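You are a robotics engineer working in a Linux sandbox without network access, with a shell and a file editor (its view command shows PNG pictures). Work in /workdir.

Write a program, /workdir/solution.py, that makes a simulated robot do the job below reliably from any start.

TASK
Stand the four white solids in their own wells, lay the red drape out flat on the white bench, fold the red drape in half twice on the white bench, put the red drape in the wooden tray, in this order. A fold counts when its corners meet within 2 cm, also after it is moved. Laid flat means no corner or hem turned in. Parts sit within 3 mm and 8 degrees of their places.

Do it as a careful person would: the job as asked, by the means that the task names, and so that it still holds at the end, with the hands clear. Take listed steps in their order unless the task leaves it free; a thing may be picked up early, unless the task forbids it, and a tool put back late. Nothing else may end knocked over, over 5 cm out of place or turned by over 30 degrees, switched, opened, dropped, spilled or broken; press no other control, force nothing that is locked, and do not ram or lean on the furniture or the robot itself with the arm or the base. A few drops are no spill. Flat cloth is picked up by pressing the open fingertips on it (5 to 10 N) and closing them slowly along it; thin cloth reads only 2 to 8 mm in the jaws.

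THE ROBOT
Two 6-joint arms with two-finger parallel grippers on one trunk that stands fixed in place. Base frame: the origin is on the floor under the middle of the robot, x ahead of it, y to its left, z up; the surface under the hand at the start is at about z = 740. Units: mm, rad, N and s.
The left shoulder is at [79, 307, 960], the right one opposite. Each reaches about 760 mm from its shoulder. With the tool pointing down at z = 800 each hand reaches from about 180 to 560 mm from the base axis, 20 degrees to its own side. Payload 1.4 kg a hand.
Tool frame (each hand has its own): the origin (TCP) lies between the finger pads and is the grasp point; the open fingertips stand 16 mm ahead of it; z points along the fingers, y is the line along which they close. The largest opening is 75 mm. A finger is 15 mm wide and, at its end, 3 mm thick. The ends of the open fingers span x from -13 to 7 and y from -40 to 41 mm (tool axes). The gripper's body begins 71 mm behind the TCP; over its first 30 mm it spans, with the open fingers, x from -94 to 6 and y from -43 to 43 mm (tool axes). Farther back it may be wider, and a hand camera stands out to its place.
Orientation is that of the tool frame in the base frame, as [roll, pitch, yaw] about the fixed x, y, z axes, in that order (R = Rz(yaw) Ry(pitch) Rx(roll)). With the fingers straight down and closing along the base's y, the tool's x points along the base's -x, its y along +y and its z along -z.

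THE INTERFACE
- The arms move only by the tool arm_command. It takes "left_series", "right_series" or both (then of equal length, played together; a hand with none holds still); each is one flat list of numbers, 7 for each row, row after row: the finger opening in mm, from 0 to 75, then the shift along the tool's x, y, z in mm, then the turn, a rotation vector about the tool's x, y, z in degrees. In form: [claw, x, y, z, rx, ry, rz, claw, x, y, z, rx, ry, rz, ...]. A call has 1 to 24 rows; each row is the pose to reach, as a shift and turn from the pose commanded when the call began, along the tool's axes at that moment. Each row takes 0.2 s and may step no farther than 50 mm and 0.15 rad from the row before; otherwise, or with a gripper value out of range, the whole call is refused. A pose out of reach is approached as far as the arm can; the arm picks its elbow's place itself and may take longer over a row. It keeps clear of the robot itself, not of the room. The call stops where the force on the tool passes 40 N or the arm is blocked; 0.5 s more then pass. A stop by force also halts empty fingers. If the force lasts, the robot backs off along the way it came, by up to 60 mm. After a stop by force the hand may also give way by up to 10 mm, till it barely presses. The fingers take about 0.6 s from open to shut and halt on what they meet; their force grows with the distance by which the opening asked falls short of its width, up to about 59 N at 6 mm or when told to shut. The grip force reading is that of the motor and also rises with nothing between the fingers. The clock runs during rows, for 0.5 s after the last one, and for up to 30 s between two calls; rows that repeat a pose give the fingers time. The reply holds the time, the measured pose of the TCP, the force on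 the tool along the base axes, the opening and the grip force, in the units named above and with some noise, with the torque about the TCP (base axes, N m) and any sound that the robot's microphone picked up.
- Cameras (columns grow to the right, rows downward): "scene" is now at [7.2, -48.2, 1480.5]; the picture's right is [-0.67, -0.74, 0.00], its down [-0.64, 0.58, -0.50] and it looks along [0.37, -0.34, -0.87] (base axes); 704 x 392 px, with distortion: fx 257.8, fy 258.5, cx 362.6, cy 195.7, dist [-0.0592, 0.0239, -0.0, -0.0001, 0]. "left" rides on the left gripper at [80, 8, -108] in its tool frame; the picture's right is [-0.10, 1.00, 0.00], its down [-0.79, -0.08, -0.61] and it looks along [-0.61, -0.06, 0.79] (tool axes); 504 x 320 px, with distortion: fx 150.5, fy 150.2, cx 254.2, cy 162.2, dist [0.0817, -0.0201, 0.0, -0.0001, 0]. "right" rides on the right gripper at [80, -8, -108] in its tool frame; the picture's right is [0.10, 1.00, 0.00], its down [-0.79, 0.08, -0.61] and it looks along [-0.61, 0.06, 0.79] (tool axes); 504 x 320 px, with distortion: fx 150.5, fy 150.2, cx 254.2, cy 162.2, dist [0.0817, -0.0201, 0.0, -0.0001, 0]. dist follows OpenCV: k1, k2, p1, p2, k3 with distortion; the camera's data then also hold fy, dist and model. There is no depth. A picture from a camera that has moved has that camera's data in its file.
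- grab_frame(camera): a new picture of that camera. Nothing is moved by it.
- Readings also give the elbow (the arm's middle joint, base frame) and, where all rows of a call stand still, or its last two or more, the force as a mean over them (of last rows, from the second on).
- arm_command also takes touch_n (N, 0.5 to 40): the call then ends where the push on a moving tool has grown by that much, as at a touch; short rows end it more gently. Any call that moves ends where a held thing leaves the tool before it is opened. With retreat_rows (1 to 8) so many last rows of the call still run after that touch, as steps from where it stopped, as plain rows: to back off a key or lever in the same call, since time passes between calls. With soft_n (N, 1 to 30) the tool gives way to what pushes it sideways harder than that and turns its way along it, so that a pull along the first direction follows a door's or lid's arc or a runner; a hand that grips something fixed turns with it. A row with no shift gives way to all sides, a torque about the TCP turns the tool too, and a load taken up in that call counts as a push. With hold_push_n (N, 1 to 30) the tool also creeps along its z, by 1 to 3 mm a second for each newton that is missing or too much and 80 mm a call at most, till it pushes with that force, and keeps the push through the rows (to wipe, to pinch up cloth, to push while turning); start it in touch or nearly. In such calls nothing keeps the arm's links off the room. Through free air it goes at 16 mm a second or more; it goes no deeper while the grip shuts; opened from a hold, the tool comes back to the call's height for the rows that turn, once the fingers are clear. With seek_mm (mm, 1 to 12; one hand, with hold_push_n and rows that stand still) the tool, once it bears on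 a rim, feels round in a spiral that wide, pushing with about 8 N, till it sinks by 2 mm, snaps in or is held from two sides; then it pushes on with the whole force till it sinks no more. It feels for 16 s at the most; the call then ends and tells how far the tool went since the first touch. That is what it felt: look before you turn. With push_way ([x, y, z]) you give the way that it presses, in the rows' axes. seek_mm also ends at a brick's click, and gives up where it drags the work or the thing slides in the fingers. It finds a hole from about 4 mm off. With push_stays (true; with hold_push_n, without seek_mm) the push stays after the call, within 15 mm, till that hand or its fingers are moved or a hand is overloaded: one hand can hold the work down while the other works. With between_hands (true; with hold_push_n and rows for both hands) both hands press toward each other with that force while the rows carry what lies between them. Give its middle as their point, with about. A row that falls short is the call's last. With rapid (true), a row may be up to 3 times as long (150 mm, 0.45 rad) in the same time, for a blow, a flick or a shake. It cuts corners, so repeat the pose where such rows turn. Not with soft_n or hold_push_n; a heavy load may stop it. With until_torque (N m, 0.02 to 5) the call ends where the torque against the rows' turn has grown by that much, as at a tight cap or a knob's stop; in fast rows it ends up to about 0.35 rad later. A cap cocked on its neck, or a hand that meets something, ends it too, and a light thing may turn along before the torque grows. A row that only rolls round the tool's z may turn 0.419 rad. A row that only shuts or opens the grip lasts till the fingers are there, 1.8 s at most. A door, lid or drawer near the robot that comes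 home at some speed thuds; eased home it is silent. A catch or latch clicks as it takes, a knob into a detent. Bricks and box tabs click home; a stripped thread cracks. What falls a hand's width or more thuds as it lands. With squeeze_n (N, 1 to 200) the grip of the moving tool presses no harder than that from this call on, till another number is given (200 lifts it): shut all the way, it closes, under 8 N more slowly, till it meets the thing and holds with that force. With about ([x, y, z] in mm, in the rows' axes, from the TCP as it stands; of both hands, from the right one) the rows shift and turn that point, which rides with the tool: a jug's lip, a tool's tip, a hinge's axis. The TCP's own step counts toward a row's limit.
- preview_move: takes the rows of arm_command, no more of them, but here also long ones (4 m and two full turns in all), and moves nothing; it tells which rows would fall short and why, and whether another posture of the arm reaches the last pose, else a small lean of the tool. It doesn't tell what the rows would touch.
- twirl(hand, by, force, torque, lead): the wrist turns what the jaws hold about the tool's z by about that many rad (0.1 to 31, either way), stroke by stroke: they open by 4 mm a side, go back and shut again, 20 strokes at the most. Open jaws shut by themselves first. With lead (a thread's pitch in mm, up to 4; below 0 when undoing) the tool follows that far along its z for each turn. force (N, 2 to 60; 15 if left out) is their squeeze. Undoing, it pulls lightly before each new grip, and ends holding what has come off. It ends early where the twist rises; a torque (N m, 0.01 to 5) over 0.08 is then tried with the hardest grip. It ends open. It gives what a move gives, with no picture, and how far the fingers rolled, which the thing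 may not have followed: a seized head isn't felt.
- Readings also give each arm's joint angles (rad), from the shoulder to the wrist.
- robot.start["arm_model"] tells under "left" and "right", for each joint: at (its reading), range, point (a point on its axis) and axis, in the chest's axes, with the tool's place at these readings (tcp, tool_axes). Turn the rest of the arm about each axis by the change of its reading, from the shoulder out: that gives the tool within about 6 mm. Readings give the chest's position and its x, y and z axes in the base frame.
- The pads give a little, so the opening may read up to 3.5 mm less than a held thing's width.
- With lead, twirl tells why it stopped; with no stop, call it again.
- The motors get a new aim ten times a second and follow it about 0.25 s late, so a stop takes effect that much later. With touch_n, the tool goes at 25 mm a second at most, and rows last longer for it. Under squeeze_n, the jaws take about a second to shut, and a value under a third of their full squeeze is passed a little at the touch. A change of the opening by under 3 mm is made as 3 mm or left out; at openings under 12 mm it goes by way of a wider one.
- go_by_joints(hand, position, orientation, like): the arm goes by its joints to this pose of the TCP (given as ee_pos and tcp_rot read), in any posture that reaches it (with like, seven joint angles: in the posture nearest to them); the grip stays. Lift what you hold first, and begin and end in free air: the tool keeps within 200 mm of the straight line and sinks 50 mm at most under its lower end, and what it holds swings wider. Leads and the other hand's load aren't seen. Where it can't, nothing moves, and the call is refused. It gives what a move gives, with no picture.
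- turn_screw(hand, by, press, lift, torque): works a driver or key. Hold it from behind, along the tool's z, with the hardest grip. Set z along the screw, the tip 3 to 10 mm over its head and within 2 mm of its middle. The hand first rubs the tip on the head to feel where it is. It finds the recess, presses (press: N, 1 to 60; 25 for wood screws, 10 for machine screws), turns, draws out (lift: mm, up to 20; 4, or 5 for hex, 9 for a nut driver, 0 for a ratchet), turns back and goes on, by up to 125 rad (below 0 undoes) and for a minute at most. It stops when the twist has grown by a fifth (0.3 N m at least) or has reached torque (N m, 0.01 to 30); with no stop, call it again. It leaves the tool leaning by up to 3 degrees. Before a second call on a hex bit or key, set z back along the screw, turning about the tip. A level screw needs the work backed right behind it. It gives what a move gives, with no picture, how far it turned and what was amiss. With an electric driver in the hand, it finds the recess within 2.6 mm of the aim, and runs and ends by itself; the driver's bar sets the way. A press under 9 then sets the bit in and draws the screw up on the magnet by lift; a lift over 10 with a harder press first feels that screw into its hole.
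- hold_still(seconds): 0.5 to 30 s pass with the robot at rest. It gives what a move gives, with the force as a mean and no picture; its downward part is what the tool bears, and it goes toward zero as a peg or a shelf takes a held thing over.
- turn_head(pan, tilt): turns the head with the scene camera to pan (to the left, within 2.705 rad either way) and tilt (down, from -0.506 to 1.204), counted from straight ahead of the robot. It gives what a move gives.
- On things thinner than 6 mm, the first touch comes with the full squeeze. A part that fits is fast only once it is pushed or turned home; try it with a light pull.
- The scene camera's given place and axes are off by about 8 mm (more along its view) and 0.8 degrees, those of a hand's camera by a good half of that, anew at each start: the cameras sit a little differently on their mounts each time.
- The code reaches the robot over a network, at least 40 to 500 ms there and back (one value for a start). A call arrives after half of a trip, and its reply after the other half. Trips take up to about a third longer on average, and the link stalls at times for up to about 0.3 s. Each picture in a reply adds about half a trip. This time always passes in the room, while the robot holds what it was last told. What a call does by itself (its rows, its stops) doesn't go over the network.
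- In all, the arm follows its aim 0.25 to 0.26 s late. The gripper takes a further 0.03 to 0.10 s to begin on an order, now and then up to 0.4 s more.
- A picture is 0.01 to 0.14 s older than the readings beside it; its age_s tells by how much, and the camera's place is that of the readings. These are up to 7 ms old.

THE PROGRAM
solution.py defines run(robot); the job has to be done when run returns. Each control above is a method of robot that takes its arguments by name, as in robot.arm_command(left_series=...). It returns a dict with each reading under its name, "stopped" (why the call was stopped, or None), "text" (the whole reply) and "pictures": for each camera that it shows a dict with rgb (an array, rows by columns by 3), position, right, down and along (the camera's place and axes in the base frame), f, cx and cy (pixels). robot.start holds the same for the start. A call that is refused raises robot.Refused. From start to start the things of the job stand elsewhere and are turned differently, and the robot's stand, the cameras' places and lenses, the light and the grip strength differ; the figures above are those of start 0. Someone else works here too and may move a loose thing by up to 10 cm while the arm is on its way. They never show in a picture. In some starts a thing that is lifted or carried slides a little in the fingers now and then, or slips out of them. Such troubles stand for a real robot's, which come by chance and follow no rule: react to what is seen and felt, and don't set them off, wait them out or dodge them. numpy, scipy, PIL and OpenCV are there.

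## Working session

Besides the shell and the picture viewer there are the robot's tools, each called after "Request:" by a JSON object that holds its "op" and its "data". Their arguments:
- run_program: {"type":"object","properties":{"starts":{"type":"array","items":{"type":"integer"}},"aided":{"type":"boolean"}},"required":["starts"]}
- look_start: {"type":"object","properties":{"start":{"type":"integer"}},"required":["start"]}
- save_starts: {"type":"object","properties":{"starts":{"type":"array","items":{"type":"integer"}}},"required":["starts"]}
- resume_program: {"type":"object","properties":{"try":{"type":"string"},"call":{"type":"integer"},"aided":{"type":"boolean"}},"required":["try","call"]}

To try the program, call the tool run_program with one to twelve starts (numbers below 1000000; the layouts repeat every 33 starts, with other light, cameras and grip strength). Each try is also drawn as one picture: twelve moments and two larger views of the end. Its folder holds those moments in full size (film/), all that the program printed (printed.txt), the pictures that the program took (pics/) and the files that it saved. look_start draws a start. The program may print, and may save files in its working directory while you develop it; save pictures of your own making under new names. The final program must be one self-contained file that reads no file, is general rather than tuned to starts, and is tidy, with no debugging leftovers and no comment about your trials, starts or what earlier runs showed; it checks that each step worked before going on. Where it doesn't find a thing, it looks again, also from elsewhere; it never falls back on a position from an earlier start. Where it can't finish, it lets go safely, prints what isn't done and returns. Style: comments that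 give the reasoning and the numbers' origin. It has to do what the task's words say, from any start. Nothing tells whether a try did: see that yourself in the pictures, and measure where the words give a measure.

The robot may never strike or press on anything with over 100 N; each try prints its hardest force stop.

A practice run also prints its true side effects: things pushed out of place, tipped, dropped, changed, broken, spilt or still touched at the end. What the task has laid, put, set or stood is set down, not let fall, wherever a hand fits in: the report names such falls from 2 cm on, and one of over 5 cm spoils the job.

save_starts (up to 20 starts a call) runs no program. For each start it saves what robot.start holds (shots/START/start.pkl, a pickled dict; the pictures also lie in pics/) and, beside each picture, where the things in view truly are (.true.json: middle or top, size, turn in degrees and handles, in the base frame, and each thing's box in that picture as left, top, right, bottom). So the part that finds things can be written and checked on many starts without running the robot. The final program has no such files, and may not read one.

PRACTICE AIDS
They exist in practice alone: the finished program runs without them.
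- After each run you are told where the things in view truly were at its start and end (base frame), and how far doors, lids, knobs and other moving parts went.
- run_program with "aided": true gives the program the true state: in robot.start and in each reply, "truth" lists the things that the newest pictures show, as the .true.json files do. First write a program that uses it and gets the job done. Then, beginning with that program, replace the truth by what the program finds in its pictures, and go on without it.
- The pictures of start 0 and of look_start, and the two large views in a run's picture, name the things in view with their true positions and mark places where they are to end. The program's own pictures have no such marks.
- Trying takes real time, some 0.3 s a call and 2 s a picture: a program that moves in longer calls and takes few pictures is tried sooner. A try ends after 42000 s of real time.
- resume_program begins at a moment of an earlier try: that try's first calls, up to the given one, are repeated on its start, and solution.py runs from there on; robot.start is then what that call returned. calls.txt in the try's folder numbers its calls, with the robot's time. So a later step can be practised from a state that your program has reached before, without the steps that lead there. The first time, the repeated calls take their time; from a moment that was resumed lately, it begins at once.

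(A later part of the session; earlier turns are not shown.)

View /workdir/v/a.png

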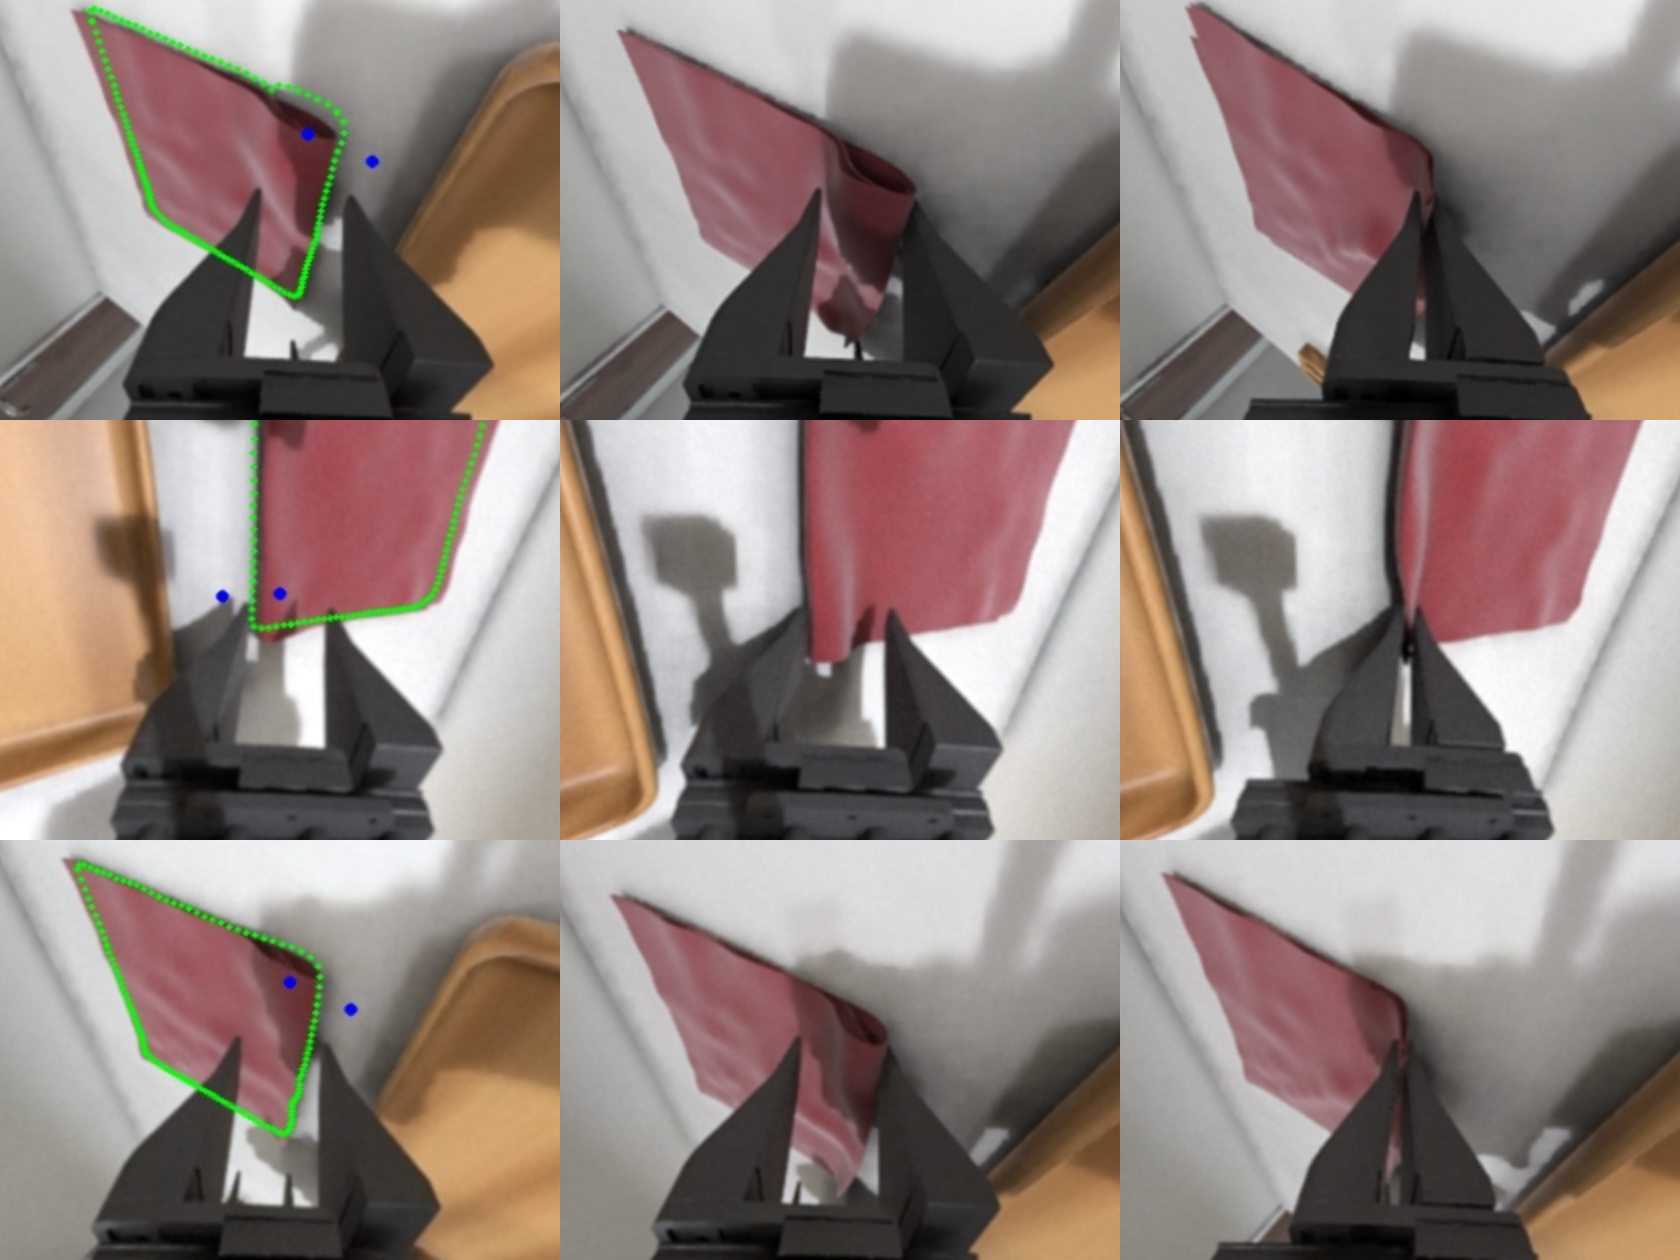

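```bash
cd /workdir && cat tools/seq.py; cat tools/big.py; for s in 24 31; do echo == $s; grep -E "^site|^shift|DRAPE spread|flaw|agreement.*left|farthest|hangs [0-9]|anew" runs/163_start$s/log.txt | sed -E 's/DRAPE spread .* open/open/; s/agreement [0-9.]+ left//; s/  */ /g' | cut -c1-80 | head -75 | paste -sd'|' | fold -w 4000; done
```

```text
"""seq.py px run starts...: one row of top views per start, labelled with the action that followed"""
import sys,re
exec(open('/workdir/tools/lib.py').read())
px,half=int(sys.argv[1]),270; rows=[]
for s in sys.argv[3:]:
    d='/workdir/runs/%s_start%s'%(sys.argv[2],s); ims=[]; parts=open(d+'/log.txt').read().split('DRAPE spread')[1:]
    for k,f in enumerate(sorted(glob.glob(d+'/dbg_*spread.pkl'),key=lambda f:int(f.split('_')[-2]))):
        v,_,_,T=load_dbg(f); o=np.array(T['red drape']['own_corners'],float) if 'red drape' in T else []
        P=Outline(v).points; c=(P.max(0)+P.min(0))/2
        g=np.linspace(half,-half,px); G=np.dstack([*np.meshgrid(g,g,indexing='ij'),np.zeros((px,px))])+c
        im=np.uint8(np.clip(sample(v.colour,v.project(G))[...,::-1],0,1.15)**.8*225).copy()
        at=lambda p: tuple(int(x) for x in ((c[:2]-p[:2])[[1,0]]/half+1)*px/2)
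        for i,p in enumerate(o): cv2.circle(im,at(p),2,[(0,255,0),(255,0,0),(0,255,255),(255,255,0)][i],-1)
        t=parts[k].split('RESULT flat')[0] if k<len(parts) else ''
        for m in re.finditer(r'agreement \S+ (\w+) \[\s*(\S+)\s+(\S+?)\s*\] \[\s*(\S+)',t):
            p=np.array([float(m[2]),float(m[3])]); w=level(np.radians(float(m[4])+90))[:2]; cv2.circle(im,at(p),4,(0,0,0),1); cv2.line(im,at(p-20*w),at(p+20*w),(0,0,0),1)
        act="iron" if 'ironed' in t else 'HEM' if 'T set' in t else 'out' if 'stretch' in t else '-'
        cv2.putText(im,'%s/%s %s %s'%(s,f.split('_')[-2],act,' '.join(re.findall(r'widths (\[.*?\])',t)).replace(' ','')),(2,11),0,.38,(0,90,0)); ims.append(im)
    rows.append(ims)
n=min(8,max(map(len,rows))); rows=[r[i:i+n] for r in rows for i in range(0,len(r),n)]
cv2.imwrite('/workdir/v/a.png',np.vstack([np.hstack(r+[np.zeros((px,px,3),np.uint8)]*(n-len(r))) for r in rows]))
"""big.py px cols run_start:call ...: enlarged, contrast-stretched top views"""
import sys
exec(open('/workdir/tools/lib.py').read())
px,n,half=int(sys.argv[1]),int(sys.argv[2]),240; ims=[]
for a in sys.argv[3:]:
    r,s,c=a.split(':'); f=glob.glob('/workdir/runs/%s_start%s/dbg_%03d_*.pkl'%(r,s,int(c)))[0]
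    v,_,_,T=load_dbg(f); o=np.array(T['red drape']['own_corners'],float)
    P=Outline(v).points; c=(P.max(0)+P.min(0))/2
    g=np.linspace(half,-half,px); G=np.dstack([*np.meshgrid(g,g,indexing='ij'),np.zeros((px,px))])+c
    col=v.colour.astype(np.float32); u=v.project(G).astype(np.float32); im=cv2.remap(col,u[...,0],u[...,1],cv2.INTER_CUBIC)
    m=np.median(im[px//3:-px//3,px//3:-px//3].reshape(-1,3),0); im=np.uint8(np.clip(128+260*(im[...,1]/m[1]+im[...,0]/m[0]-2)/2,0,255)); im=cv2.cvtColor(im,cv2.COLOR_GRAY2BGR)
    at=lambda p: tuple(int(x) for x in ((c[:2]-p[:2])[[1,0]]/half+1)*px/2)
    for i,p in enumerate(o): cv2.circle(im,at(p),2,[(0,255,0),(255,0,0),(0,200,255),(255,0,255)][i],-1); cv2.putText(im,'%d'%(p[2]-740),tuple(np.array(at(p))+[3,-3]),0,.35,(0,0,255))
    cv2.putText(im,a+' '+' '.join('%d'%x for x in norm(o-np.roll(o,-1,0))),(2,11),0,.4,(0,90,0)); ims.append(im)
ims+=[np.zeros_like(ims[0])]*(-len(ims)%n)
cv2.imwrite('/workdir/v/a.png',np.vstack([np.hstack(ims[i:i+n]) for i in range(0,len(ims),n)]))
== 24
site [ 450. -340.] 10 7.65 16 [array([24., 96.]), array([-69.3, 0. ])]|shift holder [24. 96.] 0 0.03 right [-67. -38. 0.] 16.0 45 call 41|shift tray [-69.3 0. ] 0 0.82 right [ -0. -137. -2.] 5.0 -5 call 56|open 0.23 top 807.0 call 72 real 250| [ 345.2 -250.3] [-64. 40.] 0.50 Pinch| hangs 333.0| farthest 163.0 of 243.0|open 0.55 top 786.0 call 98 real 584|open 0.26 top 794.0 call 114 real 689|open 0.28 top 791.0 call 130 real 847| [ 409.4 -229.7] [-97. 45.] 0.44 Pinch| hangs 377.0| farthest 190 of 250|open 0.65 top 776.0 call 157 real 1154| [ 496.2 -158.5] [-4. 45.] 0.34 Pinch| hangs 341.0| farthest 250 of 250|open 0.77 top 778.0 call 184 real 1445| [453.2 -96.5] [-75. 25.] 0.57 Pinch| hangs 377.0| farthest 210 of 250|open 0.9 top 762.0 call 208 real 1624|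 flaw 2.21 [536. 532.4]| [ 330.6 -175.1] [-39. 25.] 0.38 Dab|open 0.91 top 763.0 call 222 real 1676| flaw 2.03 [534.5 538.6]| [ 301.2 -232.6] [ 54. -25.] 0.33 DiagonalPleat| farthest 230 of 310|open 0.97 top 759.0 call 253 real 1958| flaw 1.46 [559.5 556.9]|open 0.98 top 759.0 call 267 real 2016| flaw 1.61 [559.9 565.4]| [ 354.7 -166.9] [-78. 25.] 0.38 MiddlePleat| hangs 269.0| farthest 179.0 of 179.0|open 0.66 top 759.0 call 291 real 2192| [ 412.2 -174.5] [-37. 35.] 0.33 Dab|open 0.65 top 756.0 call 306 real 2255| [ 425.8 -163.3] [-69. 35.] 0.70 CornerPleat| hangs 301.0| farthest 211.0 of 211.0|open 0.74 top 771.0 call 330 real 2442| [ 397.9 -172.9] [-35. 30.] 0.36 Dab|open 0.75 top 755.0 call 344 real 2500| [ 482. -165.8] [-57. 45.] 0.53 CornerPleat| hangs 309.0| farthest 199.0 of 219.0|open 0.77 top 758.0 call 368 real 2684| [ 359.9 -214.6] [-72. 35.] 0.33 Dab|open 0.78 top 758.0 call 383 real 2742| [ 282.9 -215. ] [ 54. -15.] 0.46 CornerPleat| hangs 377.0| farthest 150 of 250|open 0.67 top 777.0 call 408 real 2962| [ 305.3 -194.5] [-72. 25.] 0.59 Pinch| hangs 377.0| farthest 190 of 250|open 0.71 top 776.0 call 432 real 3167| [ 341.3 -199.8] [-74. 30.] 0.76 CornerPleat| hangs 377.0| farthest 190 of 250|open 0.87 top 775.0 call 455 real 3359| [ 376.4 -178.6] [-83. 30.] 0.76 CornerPleat| hangs 285.0| farthest 195.0 of 195.0|open 0.47 top 779.0 call 487 real 3582|open 0.27 top 790.0 call 502 real 3709|open 0.26 top 800.0 call 518 real 3831|open 0.27 top 796.0 call 534 real 3958|open 0.3 top 809.0 call 550 real 4084| [ 351.5 -275.8] [-42. 45.] 0.46 Pinch| hangs 255.0| farthest 165.0 of 165.0|open 0.42 top 770.0 call 580 real 4398| self.lay_anew(quad)
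== 31
site [440. 40.] 0 0.67 1 [array([0., 0.]), array([ 0. , -190.7])]|shift tray [ 0. -190.7] -5 0.97 right [ -0. -137. -2.] 5.0 0 call 47|open 0.26 top 806.0 call 61 real 176| [415.3 271.3] [-92. 10.] 0.79 CornerPleat| hangs 285.0| farthest 195.0 of 195.0|open 0.6 top 778.0 call 92 real 529| [501.7 211.4] [35. 0.] 0.43 DiagonalPleat| farthest 310 of 310|open 0.92 top 765.0 call 121 real 917| [556.6 216.9] [ 97. -10.] 0.79 CornerPleat| hangs 377.0| farthest 250 of 250|open 0.89 top 771.0 call 145 real 1145| flaw 1.92 [542.6 537. ]| [424.6 167.3] [44. 0.] 0.42 DiagonalPleat| farthest 310 of 310|open 0.9 top 766.0 call 179 real 1575| [537.1 244.2] [101. 0.] 0.59 Pinch| hangs 377.0| farthest 250 of 250|open 0.96 top 753.0 call 203 real 1749| flaw 1.10 [555.4 544.7]|open 0.97 top 754.0 call 216 real 1808| flaw 1.12 [555.3 546. ]| [391.3 156.2] [47. 0.] 0.41 DiagonalPleat| farthest 310 of 310|open 0.98 top 750.0 call 244 real 2166| flaw 1.41 [555.3 555.1]|open 0.98 top 747.0 call 268 real 2270| flaw 1.32 [552.4 555.5]| [373.9 224.6] [-88. 0.] 0.41 MiddlePleat| hangs 285.0| farthest 195.0 of 195.0|open 0.7 top 756.0 call 291 real 2459| [450. 152.1] [46. 0.] 0.42 DiagonalPleat| farthest 310 of 310|open 0.99 top 754.0 call 320 real 2783| flaw 1.24 [553.6 550.2]|open 0.99 top 753.0 call 344 real 2886| flaw 1.32 [552.1 551.8]| [375.9 235.2] [-88. 0.] 0.41 MiddlePleat| hangs 285.0| farthest 195.0 of 195.0|open 0.69 top 760.0 call 367 real 3074| [452.4 180.8] [46. 0.] 0.42 DiagonalPleat| farthest 310 of 310|open 0.97 top 756.0 call 395 real 3394| flaw 2.40 [558.7 558. ]|Taking the drape anew: left hand out of reach, approached as far as the arm can:|open 0.97 top 756.0 call 420 real 3469| flaw 2.40 [554.9 558.9]|Taking the drape anew: right hand out of reach, approached as far as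 the arm can|open 0.96 top 756.0 call 442 real 3541| flaw 2.47 [553.2 560.1]|Taking the drape anew: left hand out of reach, approached as far as the arm can:|open 0.96 top 756.0 call 464 real 3611| flaw 2.44 [553.4 558.5]|Taking the drape anew: right hand out of reach, approached as far as the arm can|open 0.96 top 756.0 call 486 real 3678| flaw 2.44 [553. 558.7]|Taking the drape anew: right hand out of reach, approached as far as the arm can|open 0.96 top 756.0 call 511 real 3750| flaw 2.46 [553.7 558.8]|Taking the drape anew: right hand out of reach, approached as far as the arm can|open 0.97 top 756.0 call 536 real 3821| flaw 2.38 [553.5 558. ]|Taking the drape anew: right hand out of reach, approached as far as the arm can|open 0.96 top 756.0 call 561 real 3890| flaw 2.41 [553.5 557.8]|Taking the drape anew: right hand out of reach, approached as far as the arm can|open 0.97 top 756.0 call 583 real 3958| flaw 2.36 [552. 558.5]|Taking the drape anew: right hand out of reach, approached as far as the arm can|open 0.97 top 756.0 call 608 real 4030
```

```bash
cd /workdir && python3 tools/seq.py 210 163 24 31 && grep -E "quad|flaw|skim|pulled|DRAPE" runs/163_start31/log.txt | sed -n '8,48p' | sed -E 's/DRAPE spread .* open/open/; s/  */ /g' | cut -c1-130
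```

```text
open 0.89 top 771.0 call 145 real 1145
 flaw 1.92 [542.6 537. ]
 quad [424.7 59.8] len [328.3 397.1 391. 390.7] blunt [17.3 12.1 6.3 2.6] waves [ 3.6 11.3 1.7 2.5] area 0.881
open 0.9 top 766.0 call 179 real 1575
 quad [528.4 27.2] len [395. 385.6 384.4 391.1] blunt [12.1 2.9 1.9 11.9] waves [4.6 2.2 1.5 5.6] area 0.966
open 0.96 top 753.0 call 203 real 1749
 flaw 1.10 [555.4 544.7]
 skim [ 1.4 -0.1 1.3] [ 0. -0.3 -1.2]
 pulled 23 [-2.2 1.1 -2.4] [ 0.3 -1.1 -0.5]
 quad [528.1 27.8] len [393.1 391. 384. 389.5] blunt [12.3 1.2 -0. 11.4] waves [3.7 2.4 1.7 5.2] area 0.970
open 0.97 top 754.0 call 216 real 1808
 flaw 1.12 [555.3 546. ]
 quad [429.9 44.1] len [394.9 395.1 389.3 391. ] blunt [15.5 4.9 2.2 6.2] waves [2.2 2. 1.8 2.3] area 0.983
open 0.98 top 750.0 call 244 real 2166
 flaw 1.41 [555.3 555.1]
 skim [ 2.2 -0.4 1.3] [3.4 1.9 2.2]
 pulled 23 [ 1.2 -2.9 0.4] [ 1.9 0.4 -0.3]
 skim [ 5.2 -2.4 0.4] [2.4 2.1 2.2]
 pulled 16 [ 2.2 -4.3 -2. ] [ 2.3 4.8 -0.2]
 quad [429.6 44.8] len [391.1 393.6 388. 394. ] blunt [14.5 5.2 -1.2 2.7] waves [2.8 2.3 2.5 1.9] area 0.982
open 0.98 top 747.0 call 268 real 2270
 flaw 1.32 [552.4 555.5]
 quad [531.8 38. ] len [282.3 395.7 285.6 397.7] blunt [ 6.4 16.5 5.2 4.7] waves [ 3.8 1.3 1.8 10.4] area 0.703
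open 0.7 top 756.0 call 291 real 2459
 quad [428.8 56.7] len [388.8 392.6 388. 391.6] blunt [ 1.1 13.7 -1.2 2.6] waves [1.3 4.4 3.5 5.8] area 0.992
open 0.99 top 754.0 call 320 real 2783
 flaw 1.24 [553.6 550.2]
 skim [ 3.4 -0. 1.8] [ 0.9 1.1 -0. ]
 pulled 19 [ 1. -3.8 0.5] [ 0.7 2.4 -0.6]
 skim [ 1.6 -0.5 -0.9] [2. 2.2 1.5]
 pulled 18 [ 3.5 -1.3 -2.5] [ 1.5 5.3 -0.3]
 quad [429.6 56.3] len [388.7 391.3 386.4 394.7] blunt [-0.1 14.6 -2.7 2.3] waves [1. 3.3 2.6 3.5] area 0.987
open 0.99 top 753.0 call 344 real 2886
 flaw 1.32 [552.1 551.8]
 quad [530.6 44.8] len [265.7 395. 281.2 396.8] blunt [6.3 1.2 1.2 2.3] waves [3.1 5.7 3.4 2.2] area 0.699
open 0.69 top 760.0 call 367 real 3074
 quad [425.7 41. ] len [398.2 393.5 397.5 390. ] blunt [17.2 9.5 8.7 2.3] waves [ 2.2 28.8 1.3 2.8] area 0.957
open 0.97 top 756.0 call 395 real 3394
 flaw 2.40 [558.7 558. ]
 skim [ 0.9 -0.4 0.5] [ 0.5 0.3 -3.3]
 pulled 21 [-1.4 -2.7 0.2] [-1. 0.9 -0.4]
```

View /workdir/v/a.png

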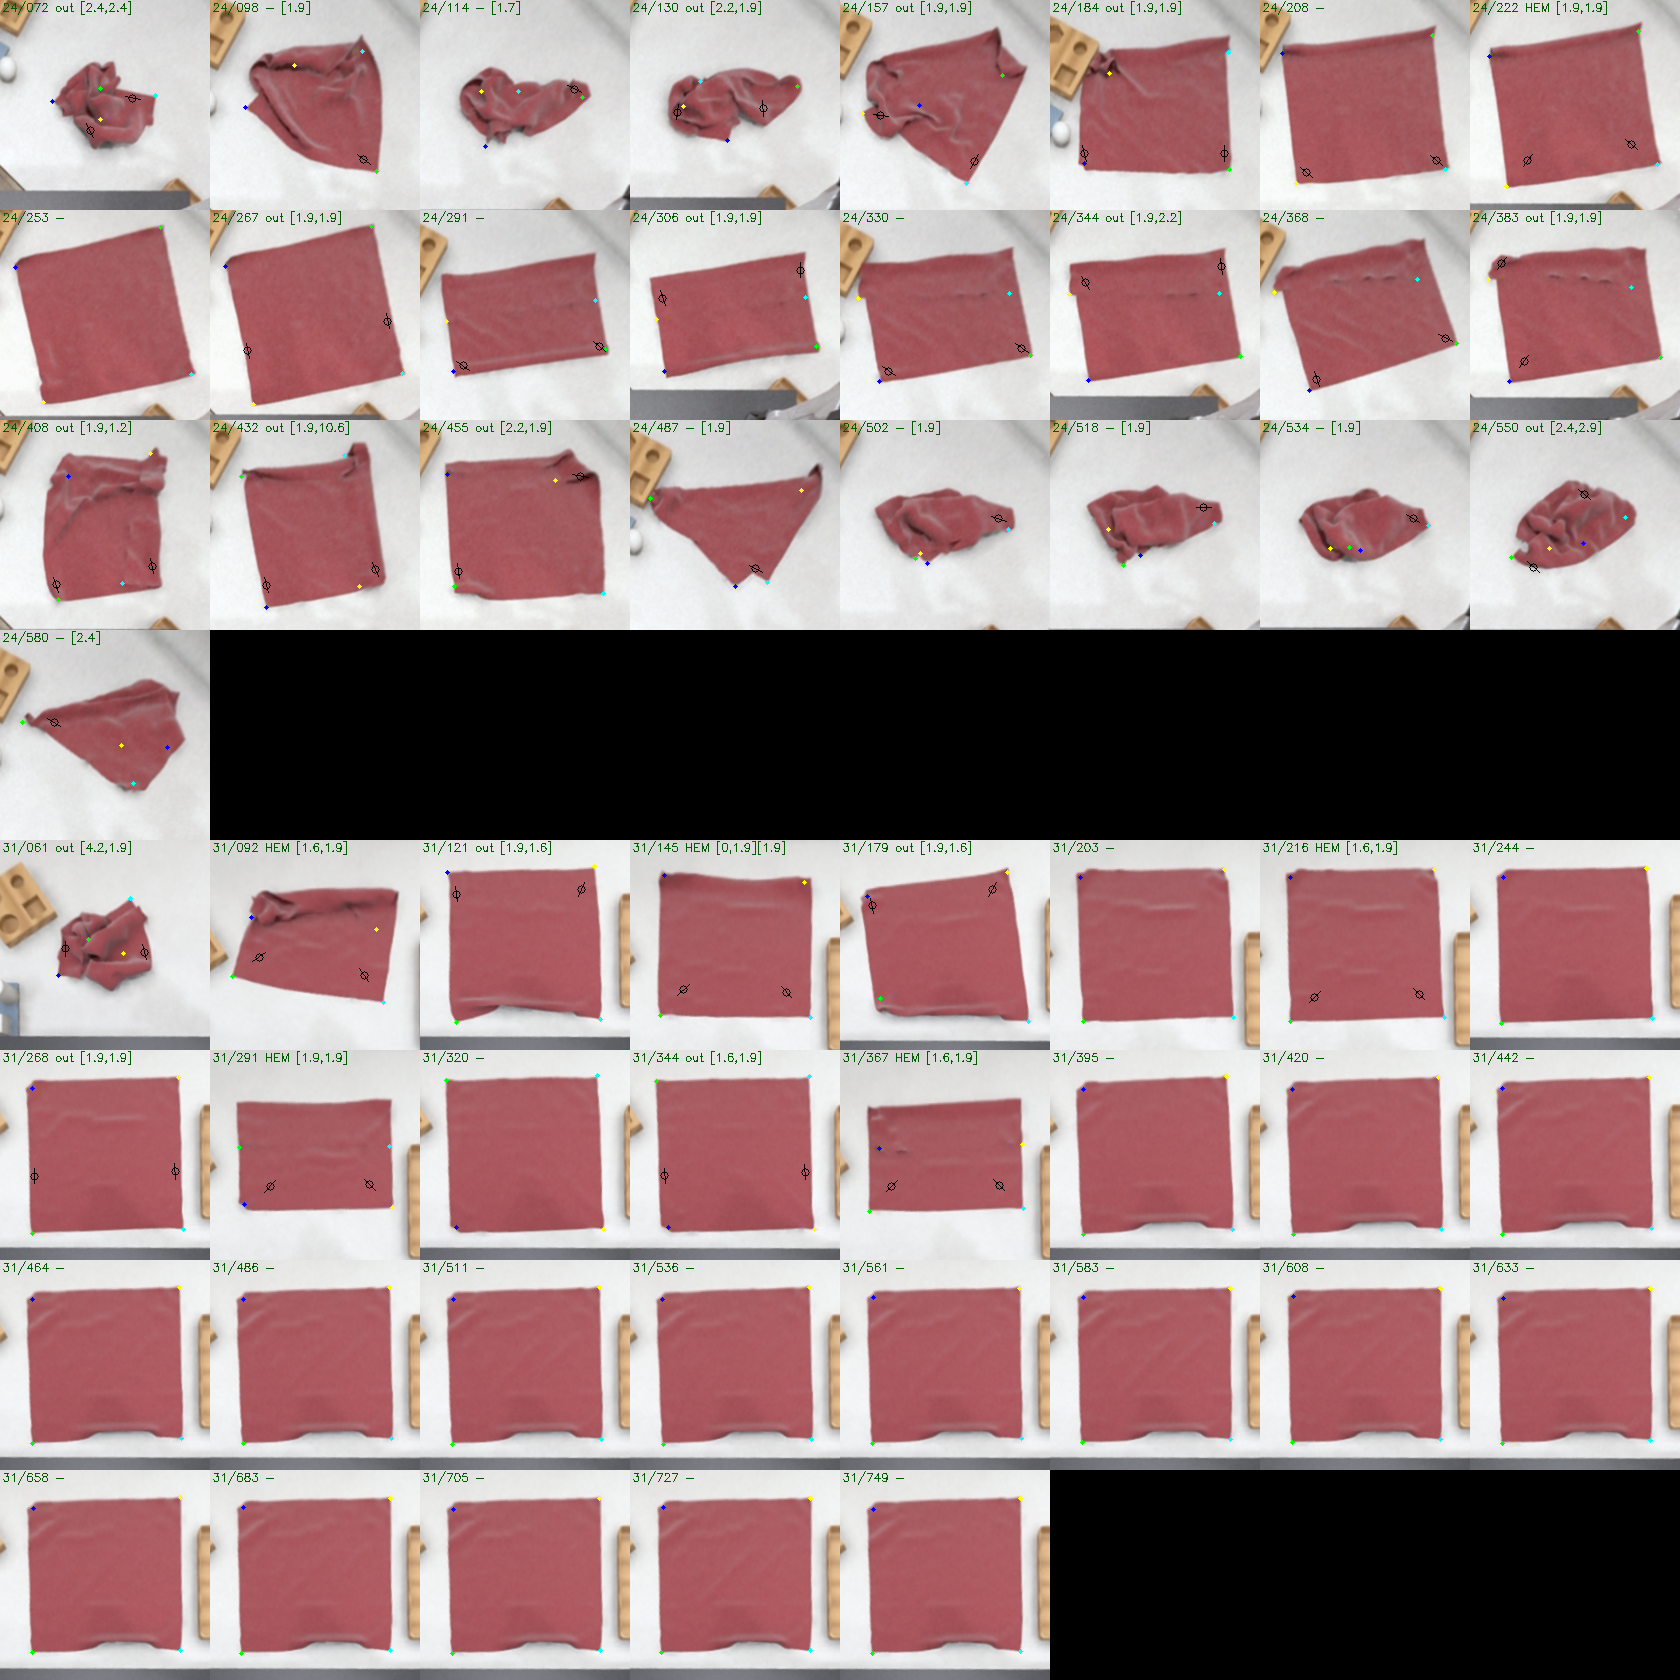

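```bash
cd /workdir && python3 tools/seq.py 210 163 8 17 22 26 4
```

```text
(no output)
```

View /workdir/v/a.png

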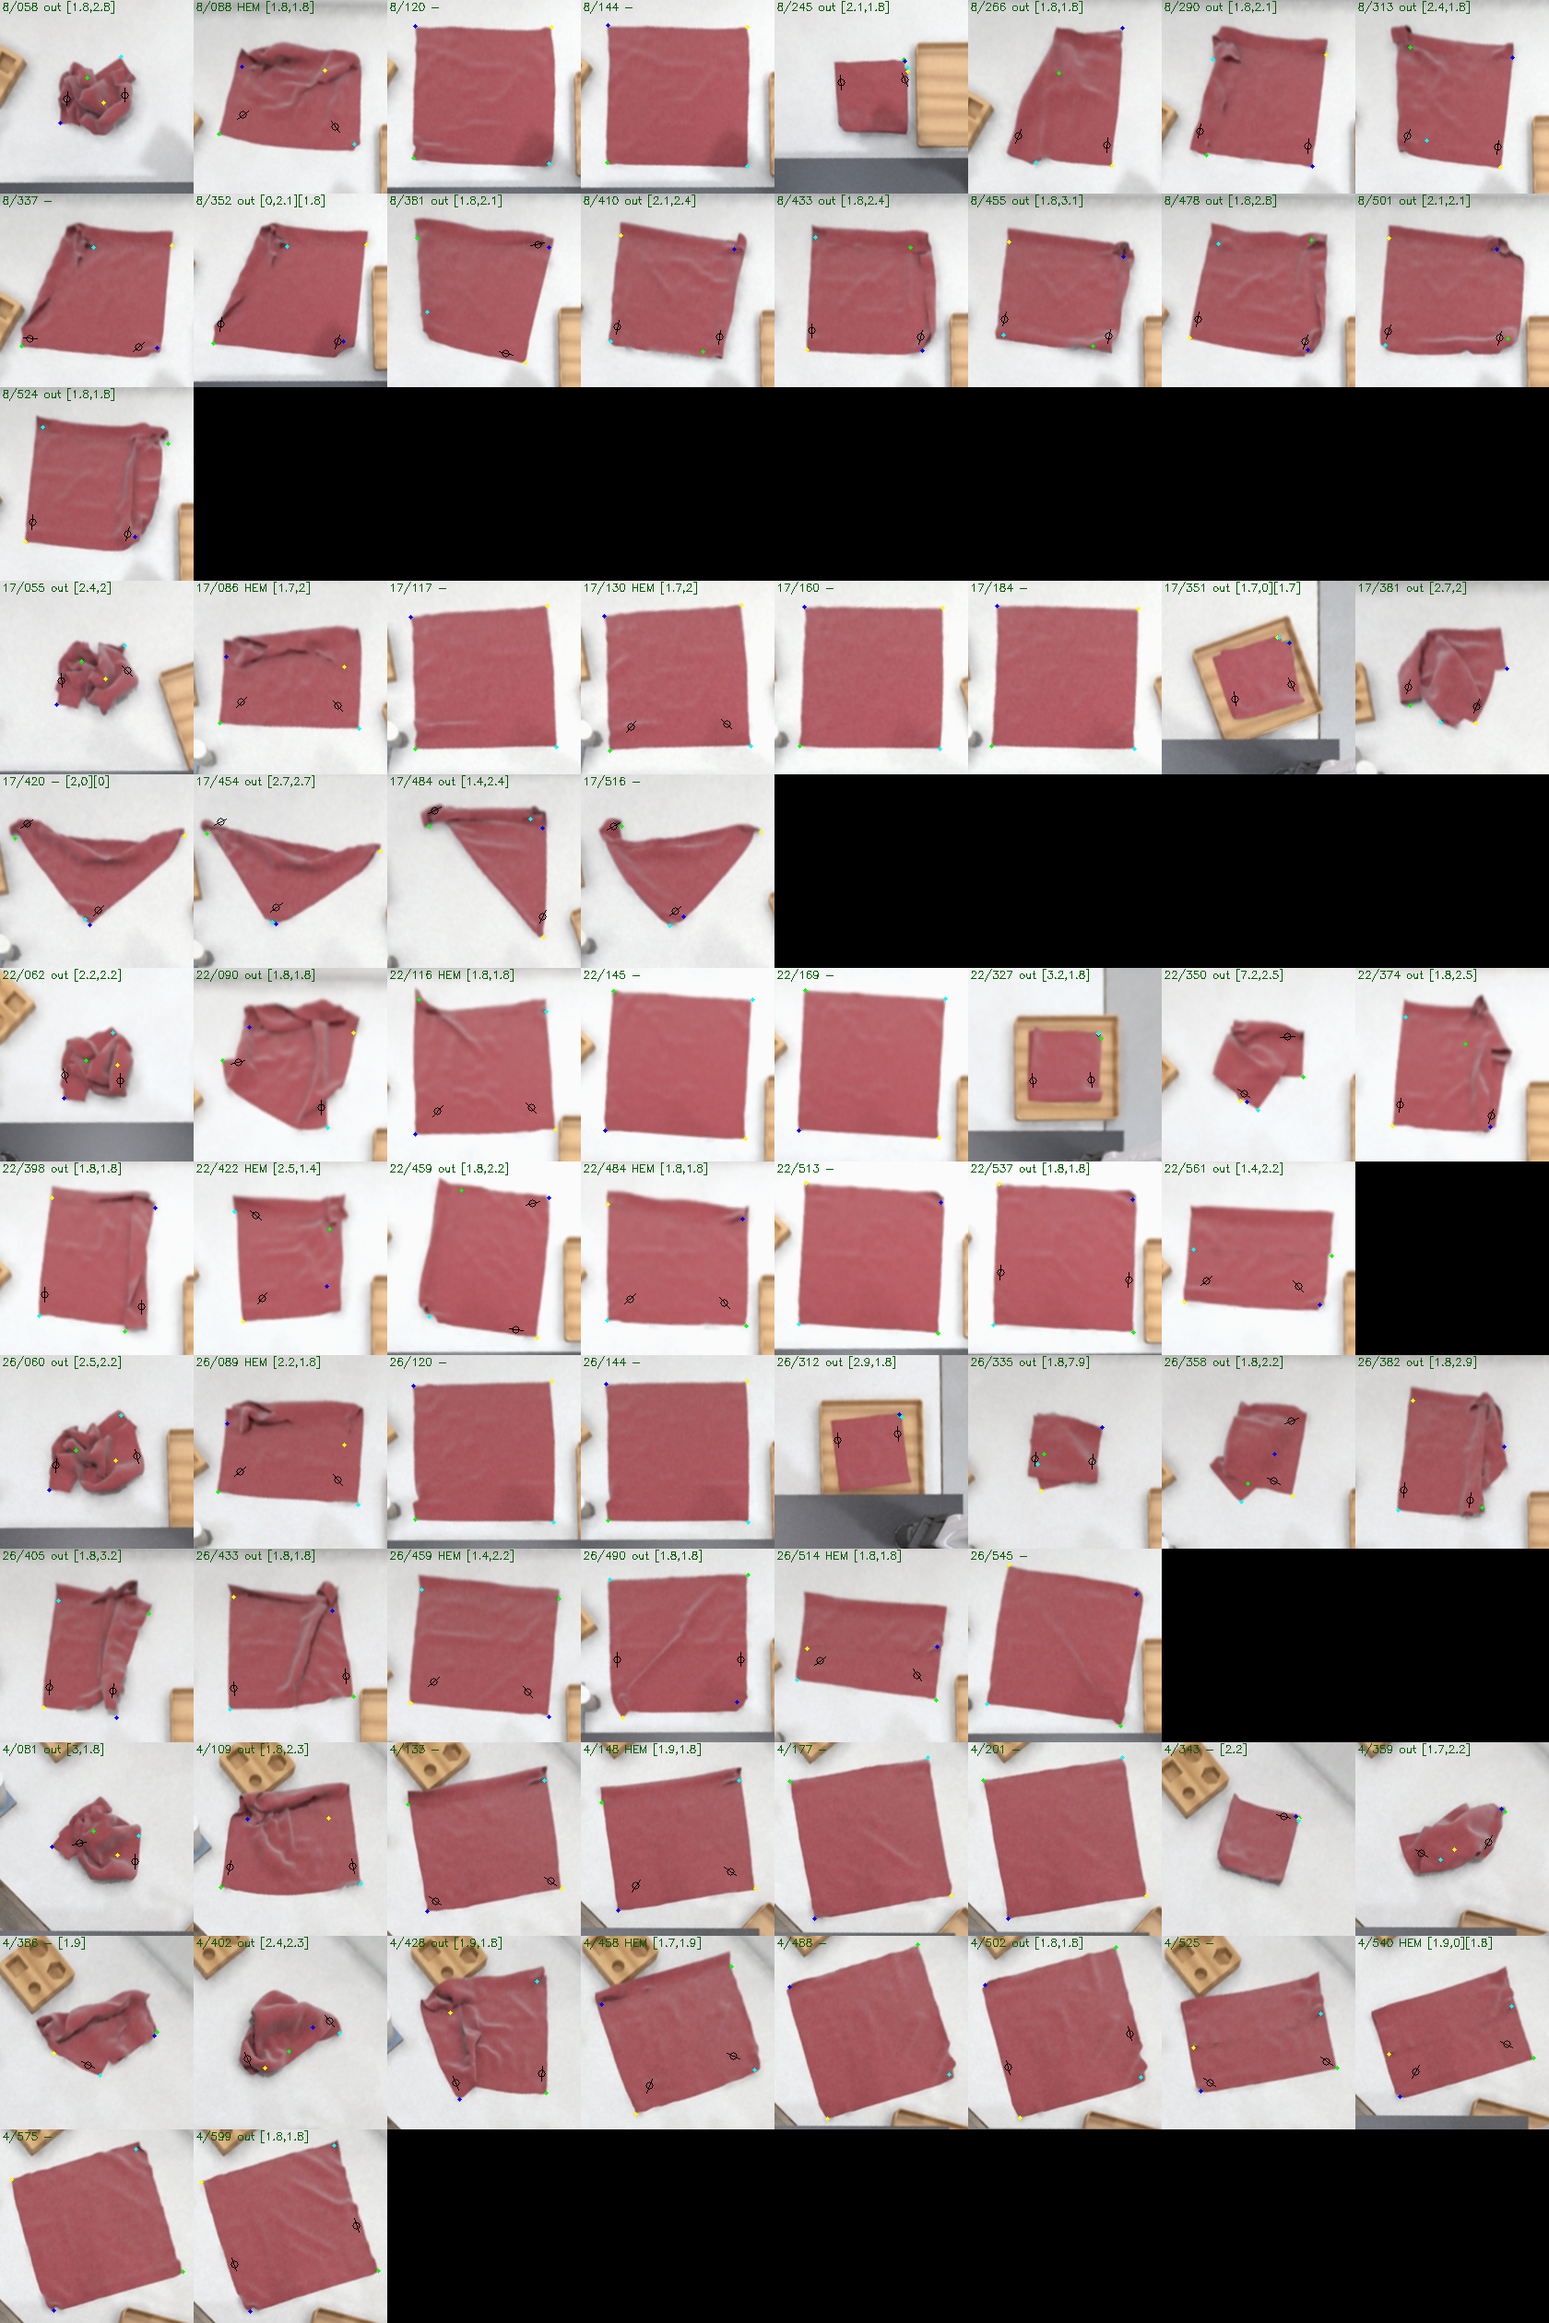

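```bash
cd /workdir && for s in 8 17 25; do echo == $s; sed -n '/RESULT flat/,/RESULT fold2/p' runs/163_start$s/log.txt | grep -E "^T |ends|misses|from|stretch|check|quad" | sed -E 's/  */ /g' | cut -c1-150 | head -24; done; grep -m3 -B6 "near the other arm" runs/163_start31/log.txt | cut -c1-200 | head -12
```

```text
== 8
 quad [440.6 145.8] len [385.9 396.1 387.5 394.4] blunt [0.8 5.9 2.3 7.1] waves [4.6 1.8 2.3 2.8] area 0.975
T before x -188,195,198,-191 y 193,198,-191,-198 z 1,1,1,1 top 8 tip -484,329,226 w0.0 tip -468,-640,223 w0.0 
 ends [0.7 1.1] [-0.8 0.2] [4.7 2. ]
 misses [ 1.1 -0.1]
T pressed x -188,195,198,-191 y 193,198,-191,-198 z 1,1,1,1 top 8 tip -1,182,0 w50.0 tip 3,-181,-3 w49.7 
T shut x -174,185,155,-175 y 190,177,-210,-200 z 1,1,1,1 top 23 tip 0,182,4 w1.8 tip 5,-183,5 w1.8 
 stretch 403 378
T hang x 151,169,155,136 y 185,186,-203,-201 z 22,26,35,32 top 222 tip 151,187,206 w1.8 tip 149,-187,205 w1.8 
 quad [388.5 116.5] len [195.1 397.2 195.7 400.1] blunt [7.3 3.9 5.5 7.2] waves [1.5 1.8 3.8 1.2] area 0.498
T folded x 71,71,52,62 y 188,184,-205,-198 z 1,2,3,12 top 12 
 check 7
 quad [388.5 116.4] len [195.5 397. 196.1 398.8] blunt [6.7 3.6 5.8 6.6] waves [1.5 2.3 3.5 1.4] area 0.497
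 quad [410.4 140.9] len [195.6 388.6 195.6 400.3] blunt [ 8.7 0. 4.9 11.3] waves [2.2 4.9 3.3 3.2] area 0.492
 quad [410. 140.7] len [388.1 195.4 399.3 195.5] blunt [ 0.4 3.8 10.9 7.4] waves [4.9 3.3 3.3 1.5] area 0.492
T before x 199,194,-196,-189 y -101,-101,-82,-92 z 1,2,3,12 top 12 tip -204,525,225 w0.0 tip -707,-298,227 w0.0 
 ends [-0.9 -1. ] [-1.9 0.4] [3. 4.2]
 misses [2.5 2.6]
 misses [ 0.3 -1.6]
 misses [0.2 5.4]
 misses [ 0.2 -1.9]
T pressed x 197,192,-195,-188 y -102,-102,-84,-93 z 1,2,3,12 top 12 tip -2,86,-1 w49.3 tip 0,-75,-1 w50.0 
T shut x 177,172,-152,-153 y -101,-103,-108,-110 z 1,2,7,7 top 30 tip -3,88,1 w1.8 tip 1,-73,10 w2.8 
 stretch 197 171
 from 240
== 17
 quad [467.1 141.5] len [391.6 393.1 389.8 392.3] blunt [4.2 3.3 3.1 5.7] waves [3.3 1.4 3.1 3.9] area 0.987
T before x -195,195,196,-193 y 200,194,-199,-197 z 1,1,1,5 top 10 tip -511,331,226 w0.0 tip -491,-635,225 w0.0 
 ends [0. 0.4] [1.3 1.3] [8.4 2. ]
 misses [2. 2.5]
 misses [0.7 0.5]
T pressed x -195,195,196,-193 y 200,194,-199,-197 z 1,1,1,5 top 10 tip 0,184,-3 w50.0 tip 4,-180,1 w50.3 
T shut x -181,179,182,-175 y 195,197,-200,-201 z 1,1,1,5 top 18 tip -1,182,1 w2.4 tip 7,-181,5 w2.0 
 stretch 401 376
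T hang x 132,152,167,149 y 198,197,-194,-194 z 23,22,21,20 top 219 tip 147,186,205 w2.4 tip 149,-184,202 w2.0 
 quad [390.3 132.1] len [197.3 398.3 198.7 396.2] blunt [4. 2.7 3.9 4.8] waves [1.3 4.4 1.2 2. ] area 0.496
T folded x 64,67,69,69 y 201,198,-194,-194 z 4,5,2,1 top 9 
 check 5
 quad [390.3 132.1] len [197.6 396.7 198. 396.9] blunt [3.8 2.5 2.8 4.9] waves [1. 4.6 1.2 1.9] area 0.496
 quad [419.9 111.8] len [195.1 401.2 197.5 400.4] blunt [2. 2.2 3. 4.7] waves [3.1 2.9 2.5 2. ] area 0.499
 quad [420. 111.6] len [400.8 197.5 400.1 194.9] blunt [1.4 3.2 4.6 2.7] waves [2.6 2.3 1.8 3.3] area 0.498
T before x 198,195,-198,-199 y -99,-102,-95,-96 z 4,4,2,1 top 7 tip -316,495,225 w0.0 tip -624,-418,224 w0.0 
 ends [ 0.1 -0.4] [-1.5 1.6] [2.]
 misses [-1.9 -0.2]
 misses [-0.5 -0.2]
T pressed x 198,195,-197,-198 y -98,-101,-96,-96 z 4,5,2,1 top 6 tip -1,85,-1 w50.0 tip 0,-76,4 w48.3 
T shut x 186,179,-178,-181 y -91,-96,-100,-100 z 4,3,2,1 top 23 tip -3,86,4 w2.0 tip 1,-73,9 w3.1 
 stretch 197 170
 from 240
T hang x 226,244,225,226 y -92,-98,-92,-92 z 6,16,7,10 top 208 tip 236,80,197 w2.0 tip 235,-80,196 w3.1 WORST 21
== 25
 quad [466.2 229.2] len [390.5 391.7 393.6 390.3] blunt [3.8 6.8 1.3 1.3] waves [2.6 2.7 2.9 4. ] area 0.989
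T before x -190,193,199,-196 y 190,196,-196,-202 z 1,1,1,1 top 8 tip -533,190,225 w0.0 tip -413,-772,225 w0.0 
 ends [1.6 0.4] [-2.2 1.5] [1.8]
 misses [1.9 2.2]
 misses [-0.1 -2.3]
 misses [-0.8 3.1]
 misses [-0.8 0.2]
T pressed x -189,193,199,-189 y 189,196,-197,-204 z 1,1,1,1 top 8 tip 1,180,-2 w50.3 tip 1,-178,2 w49.6 
T shut x -179,174,183,-176 y 190,199,-196,-204 z 1,1,1,1 top 19 tip -3,177,1 w1.9 tip 2,-179,7 w1.9 
 stretch 399 372
T hang x 148,152,167,142 y 199,202,-190,-191 z 25,25,18,18 top 218 tip 147,186,202 w1.9 tip 148,-181,203 w1.9 
 quad [391.2 252.3] len [197.8 398.1 197.3 402.9] blunt [5.2 4.1 3.7 3.5] waves [2.8 7. 2. 3.6] area 0.497
T folded x 55,61,74,75 y 201,204,-192,-192 z 1,4,1,1 top 11 
 check 9
 quad [391.1 252.1] len [197.7 397.5 197.2 402.7] blunt [5. 4.1 3.7 3.5] waves [2.4 7.2 1.9 3.5] area 0.497
 quad [418.1 214.6] len [196.4 400.6 195.8 399.7] blunt [ 4.7 -0.6 1.8 1.4] waves [3.7 0.8 0.9 2.8] area 0.503
 quad [418.2 214.6] len [400.8 195.7 400.1 196.2] blunt [-0.6 1.5 1.6 4.7] waves [0.9 1. 2.8 4.1] area 0.503
T before x 192,195,-199,-199 y -96,-101,-102,-103 z 1,4,2,1 top 9 tip -419,325,225 w0.0 tip -543,-633,224 w0.0 
 ends [-1. -0.5] [-2.9 0.8] [-3.3]
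 misses [ 1.9 -1. ]
 misses [ 0.4 -1.4]
T pressed x 192,195,-196,-196 y -95,-100,-103,-104 z 1,4,2,1 top 7 tip -3,84,-1 w50.3 tip -5,-74,5 w50.0 
T shut x 174,176,-186,-186 y -90,-95,-98,-99 z 1,4,2,1 top 23 tip -6,85,3 w2.2 tip -7,-74,11 w2.6 
 stretch 197 164
   quad [425.7  41. ] len [398.2 393.5 397.5 390. ] blunt [17.2  9.5  8.7  2.3] waves [ 2.2 28.8  1.3  2.8] area 0.957
DRAPE spread [[224, 225, 744], [597, 225, 741], [630, -144, 750], [238, -158, 749]] open 0.97 top 756.0 call 395 real 3394
   flaw 2.40 [558.7 558. ]
RESULT spread 549 z [ 4.  1. 10.  9.] top 16.0 open 0.97 call 395 real 3394
   skim [ 0.9 -0.4  0.5] [ 0.5  0.3 -3.3]
   pulled 21 [-1.4 -2.7  0.2] [-1.   0.9 -0.4]
  ! stopped in row 4 (left hand): the arm was blocked (arm near the other arm); the commanded pose is now the measured one [0, 0]
--
   quad [424.   37.7] len [394.1 390.8 393.3 394.1] blunt [13.1  8.3  7.8  2.7] waves [ 4.  29.3  1.5  2.7] area 0.955
DRAPE spread [[225, 225, 745], [597, 225, 741], [627, -151, 748], [238, -158, 749]] open 0.96 top 756.0 call 486 real 3678
   flaw 2.44 [553.  558.7]
RESULT spread 550 z [5. 1. 8. 9.] top 16.0 open 0.96 call 486 real 3679
```

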